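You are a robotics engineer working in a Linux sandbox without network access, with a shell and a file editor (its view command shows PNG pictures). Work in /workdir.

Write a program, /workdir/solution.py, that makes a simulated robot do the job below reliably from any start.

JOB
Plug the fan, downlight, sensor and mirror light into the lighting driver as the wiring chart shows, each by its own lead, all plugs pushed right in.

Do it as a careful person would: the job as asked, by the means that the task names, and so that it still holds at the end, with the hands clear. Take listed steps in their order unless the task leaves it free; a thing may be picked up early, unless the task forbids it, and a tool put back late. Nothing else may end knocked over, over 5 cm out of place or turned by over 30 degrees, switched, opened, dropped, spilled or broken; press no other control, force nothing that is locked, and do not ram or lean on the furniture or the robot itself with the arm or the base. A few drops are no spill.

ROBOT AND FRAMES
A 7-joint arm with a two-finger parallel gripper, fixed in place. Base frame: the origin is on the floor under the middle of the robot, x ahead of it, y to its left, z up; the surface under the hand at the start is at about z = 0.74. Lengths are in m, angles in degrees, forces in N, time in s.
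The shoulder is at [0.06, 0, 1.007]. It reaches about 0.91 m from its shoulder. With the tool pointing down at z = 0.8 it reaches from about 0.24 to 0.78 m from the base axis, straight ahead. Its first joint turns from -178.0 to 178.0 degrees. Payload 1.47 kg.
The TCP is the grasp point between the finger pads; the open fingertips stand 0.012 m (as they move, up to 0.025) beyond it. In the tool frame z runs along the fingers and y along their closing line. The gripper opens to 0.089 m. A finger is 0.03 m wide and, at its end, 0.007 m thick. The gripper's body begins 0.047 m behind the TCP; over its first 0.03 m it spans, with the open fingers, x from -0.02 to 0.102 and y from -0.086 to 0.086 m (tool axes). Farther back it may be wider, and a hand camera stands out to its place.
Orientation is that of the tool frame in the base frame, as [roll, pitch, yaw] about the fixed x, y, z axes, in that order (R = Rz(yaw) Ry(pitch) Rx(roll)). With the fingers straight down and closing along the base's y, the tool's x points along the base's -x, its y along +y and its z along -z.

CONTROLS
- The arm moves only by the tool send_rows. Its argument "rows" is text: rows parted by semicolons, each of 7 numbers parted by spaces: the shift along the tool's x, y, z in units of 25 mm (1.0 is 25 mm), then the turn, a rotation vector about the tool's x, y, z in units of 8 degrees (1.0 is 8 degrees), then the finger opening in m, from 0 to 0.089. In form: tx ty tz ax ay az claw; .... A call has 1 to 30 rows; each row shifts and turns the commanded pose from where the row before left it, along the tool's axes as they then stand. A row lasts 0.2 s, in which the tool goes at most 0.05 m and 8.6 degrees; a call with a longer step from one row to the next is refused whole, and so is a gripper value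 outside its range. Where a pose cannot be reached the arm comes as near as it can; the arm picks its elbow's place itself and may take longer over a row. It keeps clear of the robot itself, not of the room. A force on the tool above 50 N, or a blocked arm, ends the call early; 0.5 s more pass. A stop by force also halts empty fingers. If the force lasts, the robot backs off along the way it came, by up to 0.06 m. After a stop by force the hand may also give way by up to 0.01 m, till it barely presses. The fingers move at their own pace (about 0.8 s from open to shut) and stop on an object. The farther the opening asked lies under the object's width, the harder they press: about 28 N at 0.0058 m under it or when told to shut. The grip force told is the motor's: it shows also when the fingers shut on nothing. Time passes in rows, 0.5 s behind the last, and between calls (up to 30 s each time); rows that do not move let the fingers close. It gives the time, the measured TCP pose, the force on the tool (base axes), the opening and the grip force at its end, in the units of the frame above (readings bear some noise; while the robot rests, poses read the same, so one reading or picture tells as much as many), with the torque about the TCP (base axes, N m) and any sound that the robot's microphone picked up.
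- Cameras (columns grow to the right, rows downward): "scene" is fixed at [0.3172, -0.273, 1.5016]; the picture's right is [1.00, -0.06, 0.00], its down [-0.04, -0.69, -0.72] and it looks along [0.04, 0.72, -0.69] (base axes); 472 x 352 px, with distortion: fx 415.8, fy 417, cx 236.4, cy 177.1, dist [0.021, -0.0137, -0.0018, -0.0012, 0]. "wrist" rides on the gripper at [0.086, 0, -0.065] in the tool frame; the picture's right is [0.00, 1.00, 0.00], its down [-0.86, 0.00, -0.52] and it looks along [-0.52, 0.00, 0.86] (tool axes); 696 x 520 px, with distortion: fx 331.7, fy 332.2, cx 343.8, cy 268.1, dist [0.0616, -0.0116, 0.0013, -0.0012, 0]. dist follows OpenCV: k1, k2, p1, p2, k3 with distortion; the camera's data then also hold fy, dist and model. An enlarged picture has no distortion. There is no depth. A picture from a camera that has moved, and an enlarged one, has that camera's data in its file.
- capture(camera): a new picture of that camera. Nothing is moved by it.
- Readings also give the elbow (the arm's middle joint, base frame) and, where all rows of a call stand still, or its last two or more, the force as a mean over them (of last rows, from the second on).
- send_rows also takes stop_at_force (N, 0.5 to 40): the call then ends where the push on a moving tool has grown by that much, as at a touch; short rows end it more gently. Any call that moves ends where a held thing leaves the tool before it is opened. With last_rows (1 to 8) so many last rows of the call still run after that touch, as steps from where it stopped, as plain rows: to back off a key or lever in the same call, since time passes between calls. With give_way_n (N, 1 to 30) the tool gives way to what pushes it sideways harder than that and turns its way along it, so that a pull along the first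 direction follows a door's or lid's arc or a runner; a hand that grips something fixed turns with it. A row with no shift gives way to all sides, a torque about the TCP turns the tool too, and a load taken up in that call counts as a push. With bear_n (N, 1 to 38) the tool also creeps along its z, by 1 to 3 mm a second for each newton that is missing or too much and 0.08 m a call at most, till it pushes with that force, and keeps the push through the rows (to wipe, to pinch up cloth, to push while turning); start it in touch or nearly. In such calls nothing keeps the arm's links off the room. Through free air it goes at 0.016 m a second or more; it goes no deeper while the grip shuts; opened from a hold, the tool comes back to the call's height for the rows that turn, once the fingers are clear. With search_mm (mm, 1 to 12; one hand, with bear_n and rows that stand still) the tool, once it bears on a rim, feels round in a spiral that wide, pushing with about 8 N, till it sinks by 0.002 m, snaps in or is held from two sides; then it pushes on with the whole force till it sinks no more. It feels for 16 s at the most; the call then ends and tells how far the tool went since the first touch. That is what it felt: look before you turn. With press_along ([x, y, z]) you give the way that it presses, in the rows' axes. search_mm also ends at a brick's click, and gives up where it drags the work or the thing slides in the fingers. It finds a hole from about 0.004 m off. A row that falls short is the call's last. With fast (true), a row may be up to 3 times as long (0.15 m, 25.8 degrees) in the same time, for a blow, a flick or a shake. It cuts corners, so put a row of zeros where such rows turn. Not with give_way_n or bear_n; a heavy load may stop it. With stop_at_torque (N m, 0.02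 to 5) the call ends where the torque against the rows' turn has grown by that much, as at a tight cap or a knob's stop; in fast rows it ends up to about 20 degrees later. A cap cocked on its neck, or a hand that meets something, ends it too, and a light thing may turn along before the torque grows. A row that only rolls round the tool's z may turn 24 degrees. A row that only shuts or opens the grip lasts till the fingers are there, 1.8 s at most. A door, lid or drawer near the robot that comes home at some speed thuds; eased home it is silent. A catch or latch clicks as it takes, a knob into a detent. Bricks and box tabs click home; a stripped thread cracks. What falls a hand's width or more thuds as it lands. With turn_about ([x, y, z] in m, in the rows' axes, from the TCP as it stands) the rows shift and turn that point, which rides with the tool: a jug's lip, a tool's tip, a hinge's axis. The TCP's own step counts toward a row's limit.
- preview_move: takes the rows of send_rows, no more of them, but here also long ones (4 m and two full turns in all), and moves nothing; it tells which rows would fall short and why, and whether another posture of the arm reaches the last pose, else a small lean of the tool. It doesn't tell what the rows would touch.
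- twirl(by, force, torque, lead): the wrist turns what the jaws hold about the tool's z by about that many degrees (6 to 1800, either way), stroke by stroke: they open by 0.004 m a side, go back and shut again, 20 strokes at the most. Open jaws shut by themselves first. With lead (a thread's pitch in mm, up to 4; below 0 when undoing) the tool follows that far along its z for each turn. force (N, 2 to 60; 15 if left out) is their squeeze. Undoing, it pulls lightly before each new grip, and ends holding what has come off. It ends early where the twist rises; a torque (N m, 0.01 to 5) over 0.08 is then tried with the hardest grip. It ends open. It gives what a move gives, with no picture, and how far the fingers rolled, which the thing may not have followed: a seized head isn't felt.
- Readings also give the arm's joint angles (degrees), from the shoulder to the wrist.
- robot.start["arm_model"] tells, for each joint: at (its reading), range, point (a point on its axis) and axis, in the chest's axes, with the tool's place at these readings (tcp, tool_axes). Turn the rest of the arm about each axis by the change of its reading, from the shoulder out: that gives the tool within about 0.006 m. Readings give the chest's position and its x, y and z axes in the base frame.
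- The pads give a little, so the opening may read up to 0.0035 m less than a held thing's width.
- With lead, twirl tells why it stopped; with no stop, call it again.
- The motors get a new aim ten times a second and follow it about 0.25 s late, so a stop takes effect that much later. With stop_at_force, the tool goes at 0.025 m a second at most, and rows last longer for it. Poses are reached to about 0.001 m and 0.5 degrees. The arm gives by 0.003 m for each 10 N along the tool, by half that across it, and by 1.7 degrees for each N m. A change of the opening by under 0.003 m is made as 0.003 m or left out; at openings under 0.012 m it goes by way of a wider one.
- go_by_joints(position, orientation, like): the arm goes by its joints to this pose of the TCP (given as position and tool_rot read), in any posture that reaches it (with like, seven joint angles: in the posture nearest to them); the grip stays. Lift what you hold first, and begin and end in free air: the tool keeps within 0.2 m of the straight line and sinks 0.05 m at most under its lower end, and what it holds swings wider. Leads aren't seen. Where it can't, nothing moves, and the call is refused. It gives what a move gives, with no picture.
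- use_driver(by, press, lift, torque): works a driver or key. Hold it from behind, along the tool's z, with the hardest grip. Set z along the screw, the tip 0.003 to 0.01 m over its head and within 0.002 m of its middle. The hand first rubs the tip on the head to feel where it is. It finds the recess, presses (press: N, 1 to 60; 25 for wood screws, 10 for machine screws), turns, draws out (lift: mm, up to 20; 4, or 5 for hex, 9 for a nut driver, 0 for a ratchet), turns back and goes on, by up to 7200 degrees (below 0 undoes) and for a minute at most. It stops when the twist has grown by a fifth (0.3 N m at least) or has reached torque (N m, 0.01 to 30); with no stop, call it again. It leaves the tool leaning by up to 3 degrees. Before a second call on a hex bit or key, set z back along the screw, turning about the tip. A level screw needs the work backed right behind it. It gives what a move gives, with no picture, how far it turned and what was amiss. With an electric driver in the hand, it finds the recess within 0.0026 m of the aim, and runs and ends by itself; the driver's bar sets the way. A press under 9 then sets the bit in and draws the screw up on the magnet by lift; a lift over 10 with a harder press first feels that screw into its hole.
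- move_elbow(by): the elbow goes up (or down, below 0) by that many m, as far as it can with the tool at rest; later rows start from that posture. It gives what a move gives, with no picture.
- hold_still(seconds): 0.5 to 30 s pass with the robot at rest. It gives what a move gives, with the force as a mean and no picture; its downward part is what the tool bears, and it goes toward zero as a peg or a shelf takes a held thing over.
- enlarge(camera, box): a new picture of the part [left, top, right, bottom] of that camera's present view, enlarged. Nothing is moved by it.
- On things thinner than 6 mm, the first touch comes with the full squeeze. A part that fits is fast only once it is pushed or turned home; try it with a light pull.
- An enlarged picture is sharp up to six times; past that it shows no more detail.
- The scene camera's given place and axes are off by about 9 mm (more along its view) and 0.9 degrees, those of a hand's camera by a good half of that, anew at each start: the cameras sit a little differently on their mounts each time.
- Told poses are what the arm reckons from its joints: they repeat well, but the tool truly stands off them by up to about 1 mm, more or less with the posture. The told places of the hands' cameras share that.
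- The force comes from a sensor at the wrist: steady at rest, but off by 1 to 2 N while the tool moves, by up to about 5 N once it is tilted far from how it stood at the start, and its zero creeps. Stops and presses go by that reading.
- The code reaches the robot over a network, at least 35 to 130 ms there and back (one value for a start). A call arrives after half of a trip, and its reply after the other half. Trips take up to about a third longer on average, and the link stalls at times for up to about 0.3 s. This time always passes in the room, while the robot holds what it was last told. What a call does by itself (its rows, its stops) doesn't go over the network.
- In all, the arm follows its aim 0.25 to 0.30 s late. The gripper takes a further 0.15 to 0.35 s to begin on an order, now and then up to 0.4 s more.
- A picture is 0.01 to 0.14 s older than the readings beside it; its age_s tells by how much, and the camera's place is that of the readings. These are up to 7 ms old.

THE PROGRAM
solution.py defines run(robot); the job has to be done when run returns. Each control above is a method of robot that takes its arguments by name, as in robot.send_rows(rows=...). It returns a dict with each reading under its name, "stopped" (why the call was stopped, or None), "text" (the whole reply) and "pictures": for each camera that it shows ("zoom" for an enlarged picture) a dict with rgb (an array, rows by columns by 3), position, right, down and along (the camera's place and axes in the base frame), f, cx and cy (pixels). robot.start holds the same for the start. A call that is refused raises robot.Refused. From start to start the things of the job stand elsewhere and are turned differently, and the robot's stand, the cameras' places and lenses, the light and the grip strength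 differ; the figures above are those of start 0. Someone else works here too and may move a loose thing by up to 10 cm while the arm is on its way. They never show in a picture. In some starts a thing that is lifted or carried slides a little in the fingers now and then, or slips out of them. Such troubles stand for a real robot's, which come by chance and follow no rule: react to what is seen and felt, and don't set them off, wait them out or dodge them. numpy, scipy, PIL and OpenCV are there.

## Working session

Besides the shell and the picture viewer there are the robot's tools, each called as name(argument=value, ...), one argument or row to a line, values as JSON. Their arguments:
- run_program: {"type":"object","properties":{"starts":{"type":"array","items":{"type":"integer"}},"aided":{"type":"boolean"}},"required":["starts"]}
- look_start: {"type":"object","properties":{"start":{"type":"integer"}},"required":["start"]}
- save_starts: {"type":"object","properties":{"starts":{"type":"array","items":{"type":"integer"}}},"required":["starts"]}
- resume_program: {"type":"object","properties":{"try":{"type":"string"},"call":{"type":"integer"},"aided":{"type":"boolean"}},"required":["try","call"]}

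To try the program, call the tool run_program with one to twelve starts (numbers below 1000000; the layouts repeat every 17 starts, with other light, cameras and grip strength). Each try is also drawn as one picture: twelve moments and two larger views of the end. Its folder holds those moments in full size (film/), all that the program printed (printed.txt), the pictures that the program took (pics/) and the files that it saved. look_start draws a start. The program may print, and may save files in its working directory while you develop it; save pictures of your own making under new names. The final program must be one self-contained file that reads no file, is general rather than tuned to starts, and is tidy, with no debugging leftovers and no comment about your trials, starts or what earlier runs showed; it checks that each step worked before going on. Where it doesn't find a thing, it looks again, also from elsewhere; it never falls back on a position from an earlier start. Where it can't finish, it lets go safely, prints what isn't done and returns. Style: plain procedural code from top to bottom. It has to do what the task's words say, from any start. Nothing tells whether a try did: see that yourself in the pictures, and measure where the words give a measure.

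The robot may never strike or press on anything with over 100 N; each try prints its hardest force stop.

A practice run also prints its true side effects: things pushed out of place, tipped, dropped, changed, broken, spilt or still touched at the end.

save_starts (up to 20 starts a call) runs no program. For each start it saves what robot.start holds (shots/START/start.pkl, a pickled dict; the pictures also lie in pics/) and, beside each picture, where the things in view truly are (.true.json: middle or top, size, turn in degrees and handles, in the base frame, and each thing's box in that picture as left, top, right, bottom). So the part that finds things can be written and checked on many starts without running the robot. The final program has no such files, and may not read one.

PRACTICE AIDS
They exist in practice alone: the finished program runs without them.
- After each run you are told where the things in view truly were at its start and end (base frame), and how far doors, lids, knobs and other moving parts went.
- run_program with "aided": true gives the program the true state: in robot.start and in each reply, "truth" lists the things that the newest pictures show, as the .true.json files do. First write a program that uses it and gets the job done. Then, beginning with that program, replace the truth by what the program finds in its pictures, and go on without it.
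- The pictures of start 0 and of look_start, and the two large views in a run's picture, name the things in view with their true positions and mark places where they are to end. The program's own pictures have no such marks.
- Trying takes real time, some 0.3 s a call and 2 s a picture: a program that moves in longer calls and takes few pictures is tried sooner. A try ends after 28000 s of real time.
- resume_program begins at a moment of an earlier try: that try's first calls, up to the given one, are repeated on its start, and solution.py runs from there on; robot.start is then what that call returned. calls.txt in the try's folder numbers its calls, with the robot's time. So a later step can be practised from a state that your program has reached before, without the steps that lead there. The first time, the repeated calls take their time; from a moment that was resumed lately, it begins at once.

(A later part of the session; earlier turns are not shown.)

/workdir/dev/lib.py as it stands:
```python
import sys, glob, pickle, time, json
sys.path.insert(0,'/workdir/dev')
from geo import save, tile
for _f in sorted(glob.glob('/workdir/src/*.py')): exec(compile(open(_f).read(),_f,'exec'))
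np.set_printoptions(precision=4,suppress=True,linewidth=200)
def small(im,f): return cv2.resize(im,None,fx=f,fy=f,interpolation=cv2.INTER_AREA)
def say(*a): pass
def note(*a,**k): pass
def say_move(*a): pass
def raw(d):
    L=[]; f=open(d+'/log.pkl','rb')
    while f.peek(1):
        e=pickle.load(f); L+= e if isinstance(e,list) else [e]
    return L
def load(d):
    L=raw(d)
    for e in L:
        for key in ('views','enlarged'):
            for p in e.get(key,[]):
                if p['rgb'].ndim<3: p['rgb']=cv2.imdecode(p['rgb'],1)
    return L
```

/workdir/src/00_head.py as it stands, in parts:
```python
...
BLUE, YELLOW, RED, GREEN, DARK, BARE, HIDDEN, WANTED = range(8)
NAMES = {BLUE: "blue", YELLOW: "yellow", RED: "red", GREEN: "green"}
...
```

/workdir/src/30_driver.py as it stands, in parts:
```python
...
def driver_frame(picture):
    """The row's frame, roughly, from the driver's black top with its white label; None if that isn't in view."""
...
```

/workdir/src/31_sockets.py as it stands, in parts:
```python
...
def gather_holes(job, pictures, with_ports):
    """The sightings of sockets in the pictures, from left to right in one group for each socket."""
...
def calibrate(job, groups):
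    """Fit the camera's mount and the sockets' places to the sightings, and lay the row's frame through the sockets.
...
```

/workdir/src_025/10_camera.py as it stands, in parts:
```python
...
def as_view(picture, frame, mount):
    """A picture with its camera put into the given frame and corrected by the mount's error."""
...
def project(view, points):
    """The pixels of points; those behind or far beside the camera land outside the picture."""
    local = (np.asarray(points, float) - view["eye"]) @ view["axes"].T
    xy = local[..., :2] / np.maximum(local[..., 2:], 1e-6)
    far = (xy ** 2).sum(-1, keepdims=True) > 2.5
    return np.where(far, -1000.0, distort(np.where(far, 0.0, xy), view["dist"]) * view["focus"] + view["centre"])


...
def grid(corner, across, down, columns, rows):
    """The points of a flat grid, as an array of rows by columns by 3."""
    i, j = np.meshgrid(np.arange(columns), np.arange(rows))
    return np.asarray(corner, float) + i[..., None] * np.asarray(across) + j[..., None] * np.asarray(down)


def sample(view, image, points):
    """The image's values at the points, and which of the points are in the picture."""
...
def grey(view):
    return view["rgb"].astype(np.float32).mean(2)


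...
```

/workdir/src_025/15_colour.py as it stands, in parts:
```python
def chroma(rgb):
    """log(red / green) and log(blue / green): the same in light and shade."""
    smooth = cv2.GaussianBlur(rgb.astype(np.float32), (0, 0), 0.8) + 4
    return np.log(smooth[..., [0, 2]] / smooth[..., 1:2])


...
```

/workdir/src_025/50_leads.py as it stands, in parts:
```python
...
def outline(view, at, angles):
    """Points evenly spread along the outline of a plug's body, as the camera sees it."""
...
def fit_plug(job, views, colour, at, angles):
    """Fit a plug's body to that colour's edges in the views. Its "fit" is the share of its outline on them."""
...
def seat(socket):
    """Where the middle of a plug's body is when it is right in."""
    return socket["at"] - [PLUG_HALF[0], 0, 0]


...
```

run_program(
  starts=[417,418,419,420,421,422,423,424,425,427,429,433],
)

```text
start 417: the program ran to its end; ended at 873 s after 536 calls; force stops 0; side effects: none; picture: runs/031_start417/film.png
truly, at the start (base frame, m): blue lead middle [0.482, 0.348, 0.743]; blue plug middle [0.35, 0.415, 0.747], turned -12.0 degrees; blue plug middle [0.375, 0.45, 0.747], turned 4.0 degrees; yellow lead middle [0.16, 0.544, 0.743]; yellow plug middle [0.194, 0.402, 0.747], turned -52.0 degrees; yellow plug middle [0.235, 0.417, 0.747], turned 129.0 degrees; red lead middle [0.092, 0.628, 0.744]; red plug middle [0.23, 0.571, 0.747], turned -10.0 degrees; red plug middle [0.238, 0.621, 0.747], turned -5.0 degrees; green lead middle [0.412, 0.289, 0.743]; green plug middle [0.271, 0.332, 0.747], turned -56.0 degrees; green plug middle [0.29, 0.371, 0.747], turned -106.0 degrees
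truly, at the end (base frame, m): blue lead middle [0.182, 0.479, 0.754]; blue plug middle [0.24, 0.622, 0.776], turned -110.0 degrees; blue plug middle [0.318, 0.544, 0.776], turned 47.0 degrees; yellow lead middle [0.336, 0.375, 0.759]; yellow plug middle [0.494, 0.368, 0.776], turned -146.0 degrees; yellow plug middle [0.351, 0.511, 0.776], turned -121.0 degrees; red lead middle [0.183, 0.521, 0.754]; red plug middle [0.384, 0.479, 0.776], turned -118.0 degrees; red plug middle [0.137, 0.724, 0.775], turned -121.0 degrees; green lead middle [0.415, 0.262, 0.756]; green plug middle [0.416, 0.446, 0.776], turned 56.0 degrees; green plug middle [0.597, 0.265, 0.776], turned 49.0 degrees
The arm keeps its posture: it found no way there; nothing moved
All eight plugs are in, as the chart shows.

start 418: the program ran to its end; ended at 1010 s after 624 calls; force stops 0; side effects: none; picture: runs/031_start418/film.png
truly, at the start (base frame, m): blue lead middle [0.525, 0.252, 0.743]; blue plug middle [0.405, 0.314, 0.747], turned -121.0 degrees; blue plug middle [0.417, 0.356, 0.747], turned 139.0 degrees; yellow lead middle [0.019, 0.475, 0.743]; yellow plug middle [0.125, 0.373, 0.747], turned -117.0 degrees; yellow plug middle [0.151, 0.409, 0.747], turned 76.0 degrees; red lead middle [0.184, 0.544, 0.743]; red plug middle [0.249, 0.412, 0.747], turned 32.0 degrees; red plug middle [0.285, 0.437, 0.747], turned 68.0 degrees; green lead middle [0.334, 0.194, 0.743]; green plug middle [0.278, 0.33, 0.747], turned -90.0 degrees; green plug middle [0.321, 0.34, 0.747], turned -157.0 degrees
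truly, at the end (base frame, m): blue lead middle [0.16, 0.439, 0.755]; blue plug middle [0.24, 0.551, 0.776], turned 89.0 degrees; blue plug middle [0.318, 0.473, 0.776], turned 53.0 degrees; yellow lead middle [0.329, 0.271, 0.753]; yellow plug middle [0.495, 0.297, 0.776], turned -127.0 degrees; yellow plug middle [0.351, 0.44, 0.776], turned -74.0 degrees; red lead middle [0.182, 0.451, 0.755]; red plug middle [0.383, 0.408, 0.776], turned -128.0 degrees; red plug middle [0.137, 0.654, 0.776], turned -118.0 degrees; green lead middle [0.413, 0.194, 0.755]; green plug middle [0.416, 0.375, 0.776], turned 39.0 degrees; green plug middle [0.597, 0.194, 0.776], turned 22.0 degrees
All eight plugs are in, as the chart shows.

start 419: the program ran to its end; ended at 1159 s after 705 calls; force stops 0; side effects: none; picture: runs/031_start419/film.png
truly, at the start (base frame, m): blue lead middle [0.509, 0.194, 0.744]; blue plug middle [0.409, 0.315, 0.747], turned 114.0 degrees; blue plug middle [0.46, 0.32, 0.747], turned -3.0 degrees; yellow lead middle [0.063, 0.399, 0.742]; yellow plug middle [0.191, 0.322, 0.747], turned -131.0 degrees; yellow plug middle [0.201, 0.355, 0.747], turned -113.0 degrees; red lead middle [0.201, 0.409, 0.743]; red plug middle [0.341, 0.366, 0.747], turned 30.0 degrees; red plug middle [0.348, 0.409, 0.747], turned 171.0 degrees; green lead middle [0.514, 0.132, 0.743]; green plug middle [0.368, 0.148, 0.747], turned 121.0 degrees; green plug middle [0.378, 0.19, 0.747], turned -34.0 degrees
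truly, at the end (base frame, m): blue lead middle [0.266, 0.385, 0.77]; blue plug middle [0.275, 0.516, 0.776], turned 130.0 degrees; blue plug middle [0.354, 0.437, 0.775], turned -125.0 degrees; yellow lead middle [0.365, 0.236, 0.752]; yellow plug middle [0.53, 0.261, 0.776], turned 119.0 degrees; yellow plug middle [0.386, 0.405, 0.775], turned -138.0 degrees; red lead middle [0.218, 0.417, 0.753]; red plug middle [0.419, 0.372, 0.775], turned -117.0 degrees; red plug middle [0.173, 0.618, 0.776], turned -107.0 degrees; green lead middle [0.451, 0.155, 0.755]; green plug middle [0.451, 0.34, 0.775], turned 30.0 degrees; green plug middle [0.633, 0.159, 0.776], turned 48.0 degrees
All eight plugs are in, as the chart shows.

start 420: the program ran to its end; ended at 739 s after 482 calls; force stops 0; side effects: none; picture: runs/031_start420/film.png
truly, at the start (base frame, m): blue lead middle [0.522, 0.106, 0.743]; blue plug middle [0.438, 0.227, 0.747], turned -20.0 degrees; blue plug middle [0.477, 0.247, 0.747], turned -43.0 degrees; yellow lead middle [0.184, 0.401, 0.743]; yellow plug middle [0.257, 0.273, 0.747], turned -133.0 degrees; yellow plug middle [0.292, 0.3, 0.747], turned 60.0 degrees; red lead middle [0.175, 0.563, 0.743]; red plug middle [0.247, 0.435, 0.747], turned 35.0 degrees; red plug middle [0.282, 0.462, 0.747], turned 71.0 degrees; green lead middle [0.419, 0.012, 0.734]; green plug middle [0.378, 0.153, 0.747], turned -28.0 degrees; green plug middle [0.422, 0.159, 0.747], turned -10.0 degrees
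truly, at the end (base frame, m): blue lead middle [0.207, 0.384, 0.754]; blue plug middle [0.275, 0.516, 0.776], turned 80.0 degrees; blue plug middle [0.354, 0.438, 0.776], turned 69.0 degrees; yellow lead middle [0.361, 0.239, 0.752]; yellow plug middle [0.53, 0.262, 0.776], turned -147.0 degrees; yellow plug middle [0.386, 0.405, 0.775], turned -138.0 degrees; red lead middle [0.216, 0.417, 0.755]; red plug middle [0.419, 0.373, 0.776], turned -122.0 degrees; red plug middle [0.173, 0.618, 0.776], turned -109.0 degrees; green lead middle [0.451, 0.157, 0.754]; green plug middle [0.451, 0.34, 0.776], turned 30.0 degrees; green plug middle [0.632, 0.159, 0.775], turned 35.0 degrees
All eight plugs are in, as the chart shows.

start 421: the program ran to its end; ended at 968 s after 627 calls; force stops 0; side effects: none; picture: runs/031_start421/film.png
truly, at the start (base frame, m): blue lead middle [0.53, 0.305, 0.743]; blue plug middle [0.445, 0.425, 0.747], turned -19.0 degrees; blue plug middle [0.485, 0.445, 0.747], turned -43.0 degrees; yellow lead middle [0.103, 0.494, 0.74]; yellow plug middle [0.243, 0.448, 0.747], turned -83.0 degrees; yellow plug middle [0.25, 0.491, 0.747], turned -106.0 degrees; red lead middle [0.285, 0.589, 0.743]; red plug middle [0.355, 0.465, 0.747], turned 94.0 degrees; red plug middle [0.394, 0.485, 0.747], turned 124.0 degrees; green lead middle [0.463, 0.2, 0.743]; green plug middle [0.361, 0.306, 0.747], turned -85.0 degrees; green plug middle [0.397, 0.332, 0.747], turned -136.0 degrees
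truly, at the end (base frame, m): blue lead middle [0.29, 0.441, 0.755]; blue plug middle [0.346, 0.586, 0.776], turned 15.0 degrees; blue plug middle [0.425, 0.508, 0.776], turned 36.0 degrees; yellow lead middle [0.435, 0.306, 0.753]; yellow plug middle [0.601, 0.332, 0.776], turned 55.0 degrees; yellow plug middle [0.457, 0.476, 0.776], turned -139.0 degrees; red lead middle [0.29, 0.485, 0.755]; red plug middle [0.49, 0.443, 0.776], turned -153.0 degrees; red plug middle [0.243, 0.689, 0.776], turned -127.0 degrees; green lead middle [0.521, 0.228, 0.755]; green plug middle [0.522, 0.411, 0.776], turned 25.0 degrees; green plug middle [0.703, 0.23, 0.776], turned 5.0 degrees
All eight plugs are in, as the chart shows.

start 422: the program ran to its end; ended at 862 s after 527 calls; force stops 0; side effects: none; picture: runs/031_start422/film.png
truly, at the start (base frame, m): blue lead middle [0.519, 0.254, 0.743]; blue plug middle [0.42, 0.363, 0.747], turned -12.0 degrees; blue plug middle [0.457, 0.388, 0.747], turned -35.0 degrees; yellow lead middle [0.157, 0.431, 0.743]; yellow plug middle [0.249, 0.316, 0.747], turned -124.0 degrees; yellow plug middle [0.279, 0.349, 0.747], turned 69.0 degrees; red lead middle [0.227, 0.537, 0.743]; red plug middle [0.338, 0.441, 0.747], turned 54.0 degrees; red plug middle [0.362, 0.478, 0.747], turned 91.0 degrees; green lead middle [0.442, 0.168, 0.743]; green plug middle [0.339, 0.274, 0.747], turned -85.0 degrees; green plug middle [0.375, 0.299, 0.747], turned -135.0 degrees
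truly, at the end (base frame, m): blue lead middle [0.201, 0.507, 0.754]; blue plug middle [0.275, 0.587, 0.776], turned 81.0 degrees; blue plug middle [0.354, 0.508, 0.776], turned 60.0 degrees; yellow lead middle [0.364, 0.307, 0.753]; yellow plug middle [0.53, 0.332, 0.776], turned -144.0 degrees; yellow plug middle [0.386, 0.476, 0.776], turned -145.0 degrees; red lead middle [0.216, 0.487, 0.754]; red plug middle [0.419, 0.443, 0.776], turned -125.0 degrees; red plug middle [0.173, 0.689, 0.776], turned -84.0 degrees; green lead middle [0.45, 0.227, 0.755]; green plug middle [0.451, 0.411, 0.776], turned 52.0 degrees; green plug middle [0.633, 0.23, 0.776], turned 55.0 degrees
All eight plugs are in, as the chart shows.

start 423: the program ran to its end; ended at 1592 s after 1219 calls; force stops 0; side effects: none; picture: runs/031_start423/film.png
truly, at the start (base frame, m): blue lead middle [0.612, 0.224, 0.743]; blue plug middle [0.489, 0.305, 0.747], turned 2.0 degrees; blue plug middle [0.519, 0.338, 0.747], turned -21.0 degrees; yellow lead middle [0.124, 0.579, 0.743]; yellow plug middle [0.172, 0.428, 0.747], turned 124.0 degrees; yellow plug middle [0.197, 0.467, 0.747], turned -62.0 degrees; red lead middle [0.211, 0.572, 0.743]; red plug middle [0.289, 0.448, 0.747], turned -102.0 degrees; red plug middle [0.322, 0.476, 0.747], turned 102.0 degrees; green lead middle [0.384, 0.226, 0.743]; green plug middle [0.314, 0.356, 0.747], turned -100.0 degrees; green plug middle [0.356, 0.371, 0.747], turned -151.0 degrees
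truly, at the end (base frame, m): blue lead middle [0.217, 0.471, 0.779]; blue plug middle [0.275, 0.587, 0.776], turned 63.0 degrees; blue plug middle [0.354, 0.508, 0.776], turned 74.0 degrees; yellow lead middle [0.36, 0.309, 0.752]; yellow plug middle [0.53, 0.332, 0.775], turned 141.0 degrees; yellow plug middle [0.386, 0.476, 0.776], turned -175.0 degrees; red lead middle [0.216, 0.487, 0.754]; red plug middle [0.419, 0.443, 0.776], turned -127.0 degrees; red plug middle [0.173, 0.689, 0.775], turned -123.0 degrees; green lead middle [0.45, 0.228, 0.754]; green plug middle [0.451, 0.411, 0.776], turned 71.0 degrees; green plug middle [0.633, 0.23, 0.776], turned 26.0 degrees
Not done: the red lead isn't plugged right into its fitting.

start 424: the program ran to its end; ended at 907 s after 550 calls; force stops 0; side effects: none; picture: runs/031_start424/film.png
truly, at the start (base frame, m): blue lead middle [0.45, -0.13, 0.745]; blue plug middle [0.473, 0.015, 0.747], turned -67.0 degrees; blue plug middle [0.514, 0.003, 0.747], turned 4.0 degrees; yellow lead middle [0.426, 0.231, 0.745]; yellow plug middle [0.388, 0.092, 0.747], turned 56.0 degrees; yellow plug middle [0.431, 0.086, 0.747], turned 30.0 degrees; red lead middle [0.401, 0.325, 0.743]; red plug middle [0.441, 0.184, 0.747], turned -9.0 degrees; red plug middle [0.481, 0.202, 0.747], turned 113.0 degrees; green lead middle [0.421, -0.132, 0.744]; green plug middle [0.312, -0.032, 0.747], turned -91.0 degrees; green plug middle [0.348, -0.004, 0.747], turned -139.0 degrees; wiring chart middle [0.802, 0.155, 0.873], turned -89.0 degrees
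truly, at the end (base frame, m): blue lead middle [0.374, 0.21, 0.756]; blue plug middle [0.51, 0.159, 0.776], turned 16.0 degrees; blue plug middle [0.51, 0.27, 0.776], turned 30.0 degrees; yellow lead middle [0.373, 0.015, 0.753]; yellow plug middle [0.51, -0.09, 0.776], turned -151.0 degrees; yellow plug middle [0.509, 0.113, 0.775], turned -179.0 degrees; red lead middle [0.398, 0.24, 0.755]; red plug middle [0.51, 0.067, 0.776], turned -169.0 degrees; red plug middle [0.51, 0.415, 0.776], turned -156.0 degrees; green lead middle [0.443, -0.131, 0.765]; green plug middle [0.51, 0.021, 0.776], turned -3.0 degrees; green plug middle [0.509, -0.235, 0.775], turned -3.0 degrees
All eight plugs are in, as the chart shows.

start 425: the program ran to its end; ended at 1449 s after 1088 calls; force stops 0; side effects: none; picture: runs/031_start425/film.png
truly, at the start (base frame, m): blue lead middle [0.559, 0.226, 0.743]; blue plug middle [0.434, 0.294, 0.747], turned 177.0 degrees; blue plug middle [0.454, 0.333, 0.747], turned 139.0 degrees; yellow lead middle [0.211, 0.477, 0.743]; yellow plug middle [0.24, 0.332, 0.747], turned 179.0 degrees; yellow plug middle [0.282, 0.347, 0.747], turned 30.0 degrees; red lead middle [0.235, 0.563, 0.744]; red plug middle [0.328, 0.456, 0.747], turned -19.0 degrees; red plug middle [0.362, 0.483, 0.747], turned 146.0 degrees; green lead middle [0.507, 0.123, 0.743]; green plug middle [0.382, 0.202, 0.747], turned -71.0 degrees; green plug middle [0.411, 0.235, 0.747], turned -122.0 degrees
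truly, at the end (base frame, m): blue lead middle [0.196, 0.471, 0.754]; blue plug middle [0.275, 0.587, 0.776], turned 44.0 degrees; blue plug middle [0.353, 0.508, 0.775], turned 47.0 degrees; yellow lead middle [0.362, 0.308, 0.752]; yellow plug middle [0.53, 0.332, 0.776], turned -141.0 degrees; yellow plug middle [0.386, 0.476, 0.774], turned -133.0 degrees; red lead middle [0.219, 0.484, 0.754]; red plug middle [0.419, 0.443, 0.775], turned -129.0 degrees; red plug middle [0.173, 0.689, 0.776], turned -127.0 degrees; green lead middle [0.451, 0.226, 0.755]; green plug middle [0.451, 0.411, 0.776], turned 68.0 degrees; green plug middle [0.632, 0.23, 0.775], turned 53.0 degrees
Not done: the blue lead isn't plugged right into the driver.

start 427: the program ran to its end; ended at 868 s after 525 calls; force stops 0; side effects: none; picture: runs/031_start427/film.png
truly, at the start (base frame, m): blue lead middle [0.475, 0.29, 0.743]; blue plug middle [0.349, 0.351, 0.747], turned -31.0 degrees; blue plug middle [0.364, 0.392, 0.747], turned 142.0 degrees; yellow lead middle [-0.082, 0.573, 0.743]; yellow plug middle [0.05, 0.509, 0.747], turned -110.0 degrees; yellow plug middle [0.064, 0.551, 0.747], turned -112.0 degrees; red lead middle [0.147, 0.549, 0.743]; red plug middle [0.248, 0.442, 0.747], turned 57.0 degrees; red plug middle [0.275, 0.476, 0.747], turned 90.0 degrees; green lead middle [0.298, 0.356, 0.743]; green plug middle [0.152, 0.378, 0.747], turned -47.0 degrees; green plug middle [0.165, 0.42, 0.747], turned -96.0 degrees
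truly, at the end (base frame, m): blue lead middle [0.097, 0.495, 0.754]; blue plug middle [0.169, 0.622, 0.776], turned 70.0 degrees; blue plug middle [0.248, 0.544, 0.776], turned 15.0 degrees; yellow lead middle [0.253, 0.347, 0.754]; yellow plug middle [0.424, 0.368, 0.776], turned -121.0 degrees; yellow plug middle [0.28, 0.511, 0.776], turned 153.0 degrees; red lead middle [0.11, 0.523, 0.754]; red plug middle [0.313, 0.479, 0.776], turned -106.0 degrees; red plug middle [0.067, 0.725, 0.776], turned -163.0 degrees; green lead middle [0.409, 0.294, 0.757]; green plug middle [0.345, 0.446, 0.776], turned 31.0 degrees; green plug middle [0.526, 0.265, 0.776], turned 47.0 degrees
All eight plugs are in, as the chart shows.

start 429: the program ran to its end; ended at 1059 s after 695 calls; force stops 0; side effects: none; picture: runs/031_start429/film.png
truly, at the start (base frame, m): blue lead middle [0.603, 0.293, 0.744]; blue plug middle [0.496, 0.387, 0.747], turned 133.0 degrees; blue plug middle [0.525, 0.419, 0.747], turned 152.0 degrees; yellow lead middle [0.181, 0.583, 0.744]; yellow plug middle [0.22, 0.441, 0.747], turned 75.0 degrees; yellow plug middle [0.258, 0.459, 0.747], turned -65.0 degrees; red lead middle [0.174, 0.55, 0.744]; red plug middle [0.302, 0.48, 0.747], turned 160.0 degrees; red plug middle [0.32, 0.52, 0.747], turned -15.0 degrees; green lead middle [0.564, 0.25, 0.743]; green plug middle [0.437, 0.325, 0.747], turned -71.0 degrees; green plug middle [0.465, 0.359, 0.747], turned -122.0 degrees
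truly, at the end (base frame, m): blue lead middle [0.212, 0.519, 0.755]; blue plug middle [0.275, 0.657, 0.776], turned 77.0 degrees; blue plug middle [0.354, 0.579, 0.776], turned -142.0 degrees; yellow lead middle [0.366, 0.435, 0.755]; yellow plug middle [0.529, 0.403, 0.776], turned -78.0 degrees; yellow plug middle [0.386, 0.547, 0.776], turned 27.0 degrees; red lead middle [0.218, 0.558, 0.755]; red plug middle [0.419, 0.514, 0.776], turned -115.0 degrees; red plug middle [0.173, 0.76, 0.776], turned -122.0 degrees; green lead middle [0.451, 0.297, 0.754]; green plug middle [0.451, 0.481, 0.776], turned 28.0 degrees; green plug middle [0.632, 0.3, 0.775], turned 41.0 degrees
All eight plugs are in, as the chart shows.

start 433: the program ran to its end; ended at 1186 s after 778 calls; force stops 0; side effects: none; picture: runs/031_start433/film.png
truly, at the start (base frame, m): blue lead middle [0.577, 0.145, 0.743]; blue plug middle [0.479, 0.253, 0.747], turned -30.0 degrees; blue plug middle [0.512, 0.279, 0.747], turned 116.0 degrees; yellow lead middle [0.166, 0.446, 0.745]; yellow plug middle [0.243, 0.314, 0.747], turned 95.0 degrees; yellow plug middle [0.259, 0.344, 0.747], turned -64.0 degrees; red lead middle [0.223, 0.437, 0.743]; red plug middle [0.343, 0.356, 0.747], turned 154.0 degrees; red plug middle [0.364, 0.392, 0.747], turned 126.0 degrees; green lead middle [0.546, 0.122, 0.744]; green plug middle [0.416, 0.185, 0.747], turned -49.0 degrees; green plug middle [0.436, 0.222, 0.747], turned -78.0 degrees
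truly, at the end (base frame, m): blue lead middle [0.238, 0.428, 0.755]; blue plug middle [0.311, 0.551, 0.776], turned 61.0 degrees; blue plug middle [0.389, 0.473, 0.775], turned 57.0 degrees; yellow lead middle [0.398, 0.271, 0.753]; yellow plug middle [0.565, 0.297, 0.776], turned -143.0 degrees; yellow plug middle [0.422, 0.44, 0.776], turned -132.0 degrees; red lead middle [0.253, 0.451, 0.755]; red plug middle [0.454, 0.408, 0.776], turned -151.0 degrees; red plug middle [0.208, 0.654, 0.776], turned -121.0 degrees; green lead middle [0.486, 0.191, 0.755]; green plug middle [0.487, 0.375, 0.776], turned 44.0 degrees; green plug middle [0.668, 0.195, 0.776], turned 16.0 degrees
All eight plugs are in, as the chart shows.
```

```bash
cd /workdir && cp -r src src_031 && ls runs/031_start423/pics | tail -12; cat runs/031_start423/pics/$(ls runs/031_start423/pics | grep -v wrist | grep json | tail -1); ls runs/031_start423/pics | wc -l; du -sh runs/031_start423
```

```text
990_wrist.json
990_wrist.png
992_wrist.json
992_wrist.png
994_wrist.json
994_wrist.png
995_zoom.json
995_zoom.png
997_wrist.json
997_wrist.png
998_zoom.json
998_zoom.png
{"position": [0.4608, 0.2367, 0.9278], "right": [-0.2161, 0.9764, 0.0047], "down": [0.5982, 0.1286, 0.791], "along": [0.7717, 0.1737, -0.6118], "f": 1537.3, "cx": 628.6, "cy": 388.0, "age_s": 0.101}1048
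261M	runs/031_start423
```

```bash
cd /workdir && df -h . | tail -1; cat > dev/replay.py <<'E'
exec(open('/workdir/dev/lib.py').read())
import os
def index(d): return sorted((int(os.path.basename(f).split('_')[0]),os.path.basename(f).split('_')[1][:-4],f) for f in glob.glob(d+'/pics/*.png'))
def pic(f):
    j=json.load(open(f[:-4]+'.json')); j['rgb']=cv2.imread(f)[...,::-1].copy(); return j
def surveyed(d):
    I=index(d); W=[f for n,c,f in I if c=='wrist'][1:]
    job={'mount':np.zeros(6),'sockets':[]}
    for k,f in enumerate(W):
        p=pic(f); fr=driver_frame(p)
        if fr is not None: break
    view=as_view(p,fr,job['mount']); tint,inside=sample(view,chroma(view['rgb']),grid([-0.04,0.25,0],[0,-0.005,0],[-0.005,0,0],100,30))
    job['frame'],job['table_colour']=fr,np.median(tint[inside],0)
    P=[pic(f) for f in W[k+1:k+10]]
    for wp in (False,True): job['error']=calibrate(job,gather_holes(job,P,wp))
    S=job['sockets']; job['wiring']={BLUE:[S[2],S[1]],YELLOW:[S[3],S[6]],RED:[S[4],S[0]],GREEN:[S[5],S[7]]}
    return job,I
def seat_checks(d):
    """(call, colour, socket, views, enlarged) of each close look at a seat"""
    job,I=surveyed(d); out=[]
    Z=[k for k,(n,c,f) in enumerate(I) if c=='zoom']
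    for a in range(0,len(Z),3):
        ks=Z[a:a+3]
        js=[json.load(open(I[k][2][:-4]+'.json')) for k in ks]
        vs=[as_view({**j,'rgb':np.zeros((2,2,3))},job['frame'],job['mount']) for j in js]
        size=cv2.imread(I[ks[0]][2]).shape[:2][::-1] if a==0 else size
        for colour,ss in job['wiring'].items():
            for s in ss:
                if all(np.abs(project(v,seat(s))-np.array(size)/2).max()<25 for v in vs[:2]): out.append((I[ks[0]][0],colour,s,[I[k-1][2] for k in ks],[I[k][2] for k in ks]))
    return job,out
E
cat > dev/t_seat2.py <<'E'
exec(open('/workdir/dev/replay.py').read())
for d in sys.argv[1:]:
    job,out=seat_checks(d); print(d,round(job['error'],2),job['mount'],[(round(s['at'][0]*1000,1),round(s['at'][2]*1000,1)) for s in job['sockets']])
    T={}
    for n,colour,s,vs,es in out:
        enl=[as_view(pic(f),job['frame'],job['mount']) for f in es]
        p=fit_plug(job,enl,colour,seat(s),np.zeros(3))
        T.setdefault((round(s['at'][1]*1000),NAMES[colour]),[]).append(f"{n}:{(p['at']-seat(s))[0]*1000:.1f}({p['fit']:.2f})")
    for k,v in sorted(T.items()): print('  ',k,' '.join(v))
E
python3 dev/t_seat2.py runs/031_start423 runs/031_start425
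```

```text
/dev/vda        252G   20G   62G  25% /
runs/031_start423 0.15 [ 0.0006  0.0003 -0.0074 -0.0043 -0.0005  0.0077] [(np.float64(0.0), np.float64(35.9)), (np.float64(-0.1), np.float64(36.0)), (np.float64(-0.2), np.float64(36.2)), (np.float64(0.0), np.float64(36.1)), (np.float64(0.0), np.float64(36.1)), (np.float64(0.3), np.float64(36.0)), (np.float64(0.0), np.float64(35.9)), (np.float64(-0.1), np.float64(35.9))]
   (-69, 'green') 594:-0.4(0.88) 729:0.1(0.84) 822:0.3(0.73) 932:-0.6(0.88) 1029:0.3(0.75) 1135:1.2(0.82) 1228:-0.6(0.87)
   (-23, 'red') 616:0.8(0.76) 738:-0.1(0.87) 831:0.6(0.86) 941:0.4(0.88) 1039:1.2(0.83) 1144:0.8(0.83) 1237:-0.1(0.64)
   (23, 'yellow') 625:0.0(0.88) 760:0.8(0.83) 841:0.6(0.77) 950:0.3(0.66) 1048:-0.3(0.63) 1153:-0.6(0.83) 1246:-0.4(0.63)
   (69, 'blue') 634:-0.2(0.88) 769:-0.1(0.91) 850:0.3(0.87) 959:0.2(0.92) 1069:0.6(0.90) 1162:0.5(0.90) 1255:0.0(0.91)
   (180, 'blue') 655:0.3(0.64) 778:0.0(0.90) 859:-0.0(0.91) 968:-0.4(0.89) 1078:0.0(0.91) 1171:0.1(0.67) 1264:1.1(0.60)
   (325, 'red') 550:0.3(0.72) 664:-0.8(0.68) 787:-0.4(0.79) 880:-0.0(0.62) 978:0.4(0.63) 1087:-1.0(0.76) 1180:-0.9(0.60) 1273:-0.9(0.74)
runs/031_start425 0.36 [-0.0016 -0.0056 -0.0032  0.0041  0.0002  0.0023] [(np.float64(-0.2), np.float64(36.4)), (np.float64(-0.4), np.float64(36.2)), (np.float64(0.8), np.float64(35.6)), (np.float64(0.5), np.float64(35.7)), (np.float64(0.3), np.float64(35.7)), (np.float64(-0.5), np.float64(36.6)), (np.float64(-0.7), np.float64(36.3)), (np.float64(0.2), np.float64(35.5))]
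   (-69, 'green') 575:1.0(0.88) 775:0.9(0.87) 1095:1.2(0.88)
   (-23, 'red') 584:0.6(0.88) 690:-0.3(0.91) 784:0.1(0.91) 877:0.2(0.91) 1011:-0.2(0.91) 1104:0.1(0.91)
   (23, 'yellow') 593:-0.3(0.92) 712:-0.2(0.92) 793:-0.9(0.87) 886:-0.9(0.91) 1020:-0.9(0.92) 1114:-0.7(0.92)
   (69, 'blue') 615:-0.4(0.88) 721:-0.6(0.89) 814:-0.7(0.92) 907:-1.0(0.92) 1029:-1.0(0.91) 1123:-1.4(0.92)
   (181, 'blue') 636:0.5(0.91) 730:0.5(0.91) 823:0.5(0.91) 929:0.4(0.90) 1051:0.6(0.81) 1132:0.7(0.70)
   (325, 'red') 646:0.5(0.74) 739:0.2(0.72) 832:0.9(0.72) 938:-0.6(0.68) 1060:0.2(0.68) 1141:-0.4(0.69)
```

```bash
cd /workdir && cat > dev/t_seat3.py <<'E'
exec(open('/workdir/dev/replay.py').read())
rows=[]
for arg in sys.argv[1:]:
    d,ns=arg.split(':'); job,out=seat_checks('runs/'+d)
    for n,colour,s,vs,es in out:
        if str(n) not in ns.split(','): continue
        enl=[as_view(pic(f),job['frame'],job['mount']) for f in es]
        p=fit_plug(job,enl,colour,seat(s),np.zeros(3)); print(n,(p['at']-seat(s))*1000,p['angles'],p['fit'],[v['told']['age_s'] for v in enl],enl[0]['rgb'].shape)
        ims=[]
        for v in enl:
            im=v['rgb'].copy()
            for q in outline(v,p['at'],p['angles']): cv2.circle(im,tuple(np.int32(q)),1,(255,255,255),-1)
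            for q in project(v,s['at']+np.array([[0,y,z] for y in (-0.012,0.012) for z in (0,0.007,0.034)])): cv2.circle(im,tuple(np.int32(q)),2,(255,0,255),-1)
            ims.append(cv2.resize(im,(520,390),interpolation=cv2.INTER_AREA))
        rows.append(np.hstack(ims))
cv2.imwrite('view/a.png',np.vstack(rows)[...,::-1])
E
python3 dev/t_seat3.py 031_start425:615,1123 031_start423:1273,1237
```

```text
615 [-0.35    1.8503 -0.2977] [-0.4682  1.2685  2.2196] 0.8833333333333333 [0.139, 0.132, 0.125] (517, 696, 3)
1123 [-1.3624  1.6894 -0.1092] [-1.5159  3.5745  3.9578] 0.9166666666666666 [0.109, 0.138, 0.129] (517, 696, 3)
1237 [-0.1147  0.735  -0.4234] [-0.4779  0.7121  2.3748] 0.6444444444444445 [0.09, 0.119, 0.104] (517, 696, 3)
1273 [-0.8996  0.7179 -0.8392] [ 4.4747 -0.7876  6.5079] 0.7444444444444445 [0.091, 0.095, 0.095] (517, 696, 3)
```

View /workdir/view/a.png

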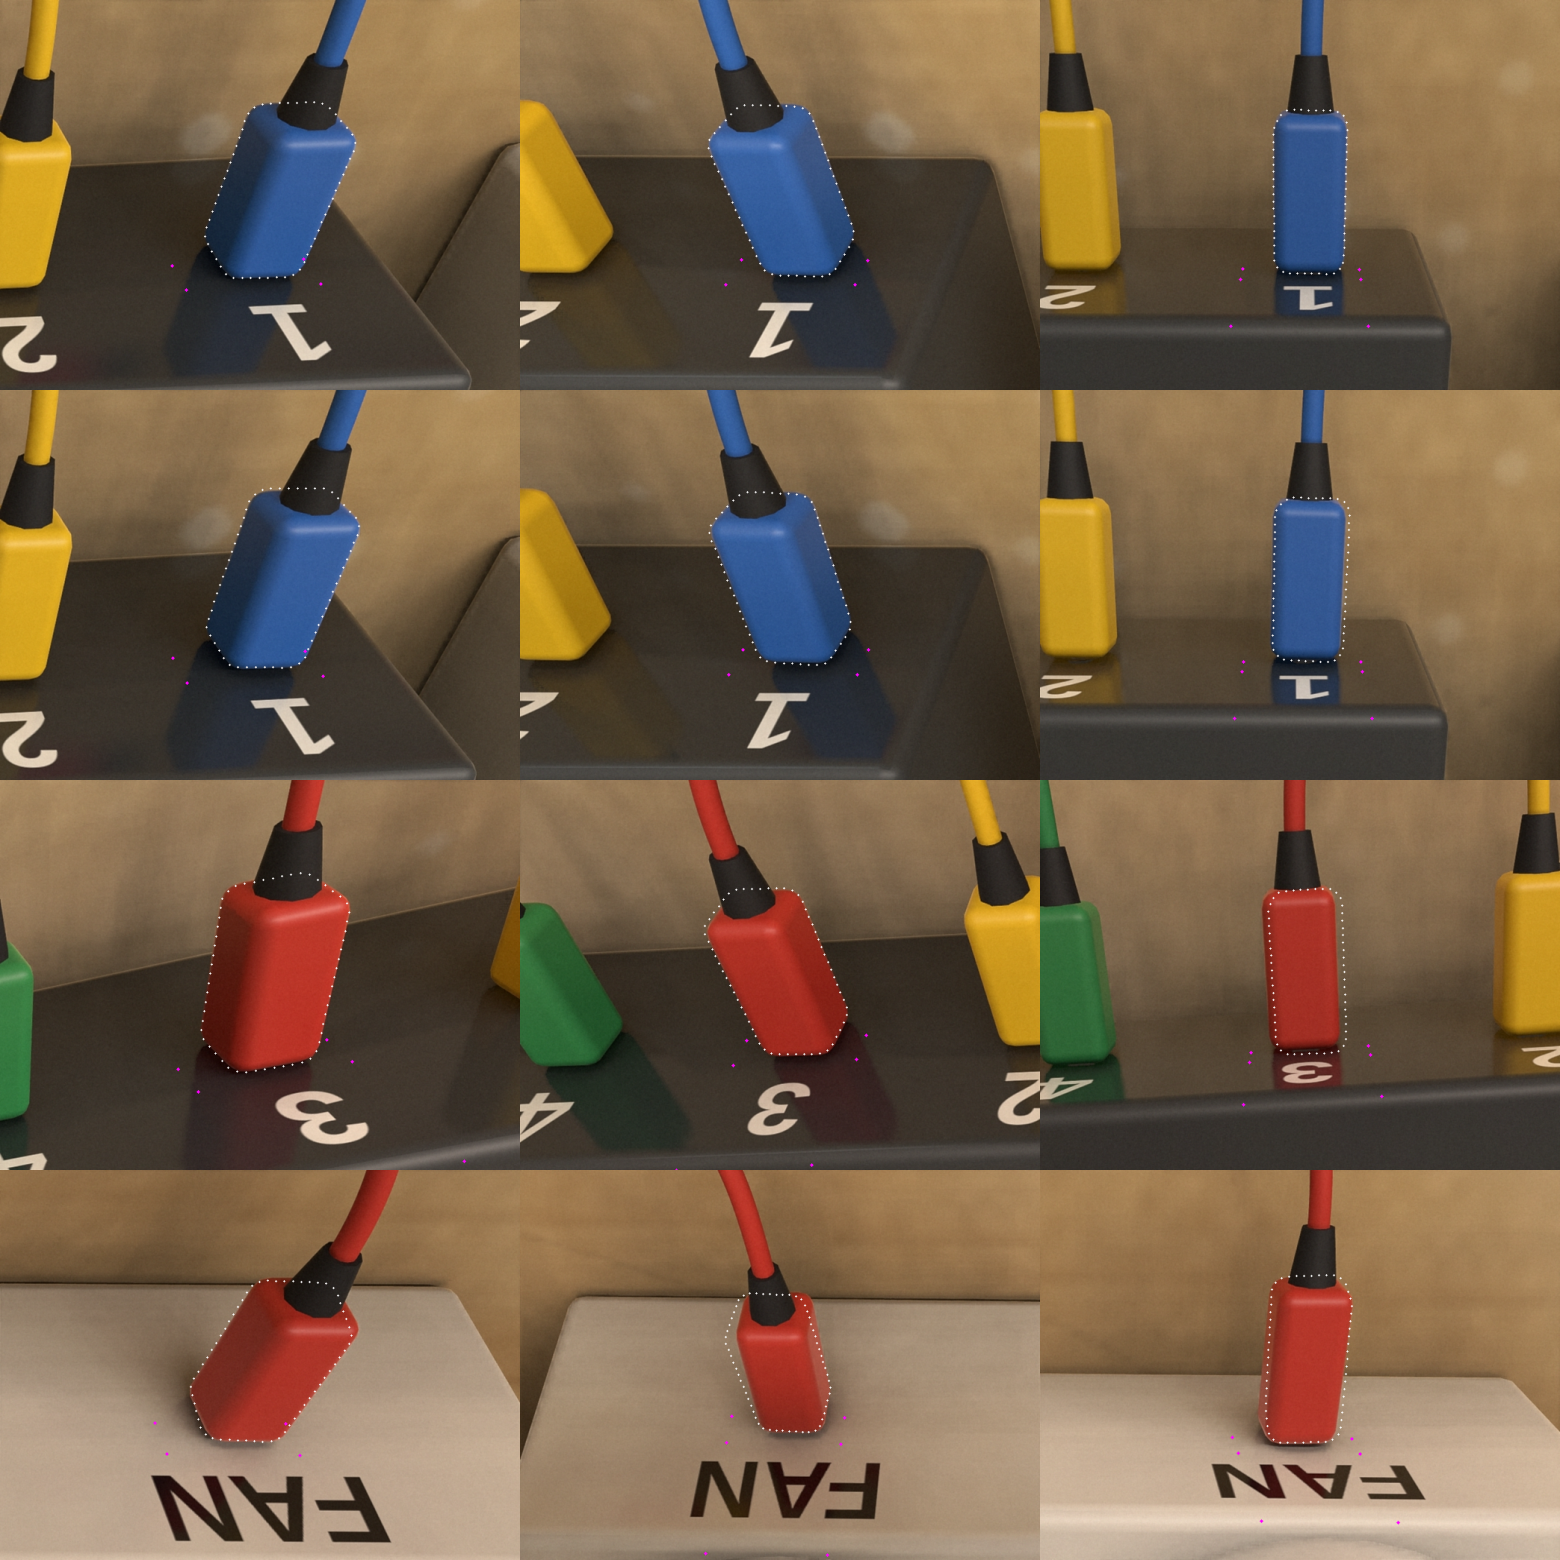

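```bash
cd /workdir && cat > dev/t_seat4.py <<'E'
exec(open('/workdir/dev/replay.py').read())
def align_on_label(socket, views):
    step, margin = 0.0002, 30
    corner = socket["at"] + [0, 0.014, 0.030]
    label = sample(views[0], grey(views[0]), grid(corner, [0, -step, 0], [0, 0, -step], 140, 95))[0]
    out=[]
    for view in views[1:]:
        points = grid(corner + [0, margin * step, margin * step], [0, -step, 0], [0, 0, -step], 140 + 2 * margin, 95 + 2 * margin)
        score = cv2.matchTemplate(sample(view, grey(view), points)[0], label, cv2.TM_CCOEFF_NORMED)
        best = np.unravel_index(score.argmax(), score.shape)
        view["centre"] += project(view, points[best]) - project(view, corner)
        out.append((round(float(score.max()),2),)+tuple(np.round((points[best]-corner)[1:]*1000,1).tolist()))
    return out
if __name__=='__main__':
  R=[]
  for d in sys.argv[1:]:
    try: job,out=seat_checks(d)
    except Exception as e: print(d,e); continue
    for n,colour,s,vs,es in out:
        enl=[as_view(pic(f),job['frame'],job['mount']) for f in es]
        p=fit_plug(job,enl,colour,seat(s),np.zeros(3))
        o=align_on_label(s,enl)
        q=fit_plug(job,enl,colour,seat(s),np.zeros(3))
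        R.append((d,n,round(s['at'][1]*1000),(p['at']-seat(s))[0]*1000,p['fit'],(q['at']-seat(s))[0]*1000,q['fit'],o,q['angles'],(q['at']-seat(s))*1000))
    pickle.dump(R,open('/tmp/seat4_%d.pkl'%os.getpid(),'wb'))
E
rm -f /tmp/seat4_*; (python3 dev/t_seat4.py runs/031_start4{17,18,19,20,21,22,23} runs/025_start20{4,5,6,7} &  python3 dev/t_seat4.py runs/031_start4{24,25,27,29,33} runs/025_start2{08,09,10,11,12,19,20} ; wait) 2>&1 | tail -5
cat > dev/t_seat5.py <<'E'
import pickle,glob,numpy as np
R=sum((pickle.load(open(f,'rb')) for f in glob.glob('/tmp/seat4_*.pkl')),[])
ys=np.array([r[2] for r in R]); a=np.array([r[3:7] for r in R]); sc=np.array([min(o[0] for o in r[7]) for r in R])
print(len(R))
for y in (-325,-180,-69,-23,23,69,180,325):
    m=np.abs(ys-y)<5
    print(y,m.sum(),'old %.2f±%.2f [%.1f %.1f] fit %.2f'%(a[m,0].mean(),a[m,0].std(),a[m,0].min(),a[m,0].max(),a[m,1].mean()),' new %.2f±%.2f [%.1f %.1f] fit %.2f'%(a[m,2].mean(),a[m,2].std(),a[m,2].min(),a[m,2].max(),a[m,3].mean()),'score',np.percentile(sc[m],[0,10,50]).round(2))
for k in np.argsort(a[:,2])[:10].tolist()+np.argsort(-a[:,2])[:4].tolist(): r=R[k]; print(r[0][5:],r[1:3],np.round(r[3:7],2),r[7],r[8].round(1))
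E
python3 dev/t_seat5.py
```

```text
runs/025_start209 list index out of range
223
-325 1 old 0.39±0.00 [0.4 0.4] fit 0.87  new -0.25±0.00 [-0.3 -0.3] fit 0.87 score [0.75 0.75 0.75]
-180 1 old 0.21±0.00 [0.2 0.2] fit 0.87  new -0.06±0.00 [-0.1 -0.1] fit 0.87 score [0.81 0.81 0.81]
-69 23 old 0.61±0.56 [-0.6 1.4] fit 0.86  new 0.22±0.15 [-0.0 0.5] fit 0.88 score [0.91 0.92 0.93]
-23 30 old 0.60±0.63 [-0.3 2.6] fit 0.86  new 0.09±0.32 [-1.4 0.5] fit 0.89 score [0.92 0.93 0.95]
23 39 old 0.33±0.65 [-0.9 2.1] fit 0.87  new -0.06±0.16 [-0.5 0.2] fit 0.91 score [0.94 0.96 0.97]
69 42 old 0.37±0.74 [-1.4 2.5] fit 0.89  new 0.05±0.27 [-1.1 0.6] fit 0.89 score [0.92 0.94 0.96]
180 42 old 0.51±0.55 [-2.1 1.4] fit 0.86  new 0.11±0.41 [-2.4 0.5] fit 0.90 score [0.92 0.96 0.97]
325 45 old 0.52±0.72 [-1.0 2.5] fit 0.77  new 0.00±0.24 [-0.6 0.6] fit 0.79 score [0.42 0.58 0.79]
025_start212 (722, 180) [-2.12  0.91 -2.41  0.91] [(0.99, 0.6, -0.8), (0.98, 0.4, 0.6)] [-0.7 -1.2 15.1]
025_start208 (740, -23) [-0.32  0.91 -1.43  0.91] [(0.97, 1.6, 0.2), (0.96, 0.8, 1.8)] [-1.6 -0.2  2.9]
031_start419 (641, 69) [-0.59  0.9  -1.11  0.9 ] [(0.97, 0.8, 0.4), (0.95, 0.6, 1.4)] [-0.4  2.3  1.6]
025_start208 (874, 325) [ 2.47  0.62 -0.59  0.8 ] [(0.42, 0.8, 2.0), (0.44, 0.8, 2.0)] [ 1.2  1.  -0.8]
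025_start208 (687, 325) [ 1.3   0.79 -0.58  0.81] [(0.66, -1.2, -0.4), (0.99, 0.2, 0.6)] [1.5 0.9 0.1]
031_start425 (1114, 23) [-0.73  0.92 -0.51  0.92] [(0.99, -0.2, -0.4), (0.97, 0.0, -1.4)] [-1.   4.5  0.4]
031_start425 (1020, 23) [-0.92  0.92 -0.49  0.92] [(0.98, -0.8, -0.6), (0.97, -0.8, 0.0)] [-0.9  4.5  1.2]
025_start208 (595, 325) [ 2.05  0.78 -0.48  0.81] [(0.71, -2.0, -0.2), (0.99, -0.4, 0.6)] [ 1.5  1.  -0.3]
025_start219 (582, 23) [ 0.16  0.91 -0.43  0.91] [(0.98, 0.8, 0.6), (0.97, 0.0, 2.0)] [-1.3 -0.4  1. ]
025_start208 (789, 325) [ 1.32  0.81 -0.42  0.81] [(0.57, 1.2, 0.4), (0.57, 1.2, 0.8)] [ 1.1  1.2 -0.6]
031_start429 (637, 69) [2.48 0.82 0.59 0.88] [(0.98, 2.6, -1.2), (0.93, 0.2, 3.2)] [-0.2 -0.6  2.7]
031_start429 (656, 325) [0.34 0.71 0.56 0.78] [(0.67, 0.4, 0.2), (0.66, -1.2, 0.2)] [ 1.4 -1.3 -0.3]
031_start429 (619, -23) [2.04 0.88 0.54 0.88] [(0.98, 2.4, 0.0), (0.93, 1.0, 2.8)] [-0.3  0.6  1. ]
031_start429 (732, 180) [0.97 0.61 0.51 0.83] [(0.99, 0.2, -0.6), (0.96, -2.6, 1.8)] [0.4 0.3 6.1]
```

```bash
cd /workdir && python3 - <<'E'
s=open('dev/replay.py').read()
s=s.replace("""        for colour,ss in job['wiring'].items():
            for s in ss:
                if all(np.abs(project(v,seat(s))-np.array(size)/2).max()<25 for v in vs[:2]): out""","""        for colour,ss in job['wiring'].items():
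            for s in ss:
                if sum(np.abs(project(v,seat(s))-np.array(size)/2).max()<25 for v in vs)>=2: out""")
open('dev/replay.py','w').write(s)
E
python3 - <<'E'
exec(open('/workdir/dev/replay.py').read())
job,I=surveyed('runs/031_start420')
Z=[k for k,(n,c,f) in enumerate(I) if c=='zoom']; print(len(Z),[I[k][0] for k in Z[-26:]])
job,out=seat_checks('runs/031_start420'); print([(o[0],round(o[2]['at'][1]*1000)) for o in out])
print([round(s['at'][1]*1000) for s in job['sockets']])
for k in Z[-24:-15]:
    v=as_view(pic(I[k][2]),job['frame'],job['mount']); print(I[k][0],v['eye'],v['rgb'].shape,[project(v,seat(s)).round() for s in job['sockets'][-3:]])
E
python3 dev/t_seat3.py 025_start208:874,789
```

```text
54 [425, 428, 458, 461, 464, 467, 470, 474, 477, 480, 483, 486, 489, 492, 495, 498, 501, 504, 507, 510, 513, 516, 519, 522, 525, 528]
[(458, -325), (467, -180), (477, -69), (486, -23), (495, 23), (504, 69), (513, 180), (522, 325)]
[325, 180, 69, 23, -23, -69, -180, -325]
458 [-0.126  -0.4026  0.1836] (517, 696, 3) [array([-1000., -1000.]), array([-1000., -1000.]), array([624., 266.])]
461 [-0.1237 -0.2067  0.1842] (517, 696, 3) [array([-1000., -1000.]), array([1369., -364.]), array([350., 258.])]
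464 [-0.0511 -0.3283  0.2232] (517, 696, 3) [array([-1000., -1000.]), array([1361., -615.]), array([351., 256.])]
467 [-0.1264 -0.2835  0.1839] (517, 696, 3) [array([-1000., -1000.]), array([742., 268.]), array([-419., 1043.])]
470 [-0.1205 -0.0852  0.1846] (517, 696, 3) [array([1102.,  -38.]), array([348., 260.]), array([-299.,  517.])]
474 [-0.0484 -0.1847  0.2234] (517, 696, 3) [array([1137., -142.]), array([352., 258.]), array([-434.,  660.])]
477 [-0.124  -0.1723  0.1823] (517, 696, 3) [array([608., 266.]), array([-372.,  681.]), array([-1263.,  1060.])]
480 [-0.121   0.0266  0.1854] (517, 696, 3) [array([344., 260.]), array([-296.,  393.]), array([-973.,  535.])]
483 [-0.049  -0.0732  0.2229] (517, 696, 3) [array([352., 257.]), array([-346.,  437.]), array([-1138.,   645.])]
789 [ 1.3233 -0.3752 -1.7288] [0.0154 2.3844 1.2685] 0.8111111111111111 [0.112, 0.085, 0.091] (517, 696, 3)
874 [ 2.4682  0.5008 -3.7988] [0.9016 1.7741 1.207 ] 0.6166666666666667 [0.102, 0.101, 0.111] (517, 696, 3)
```

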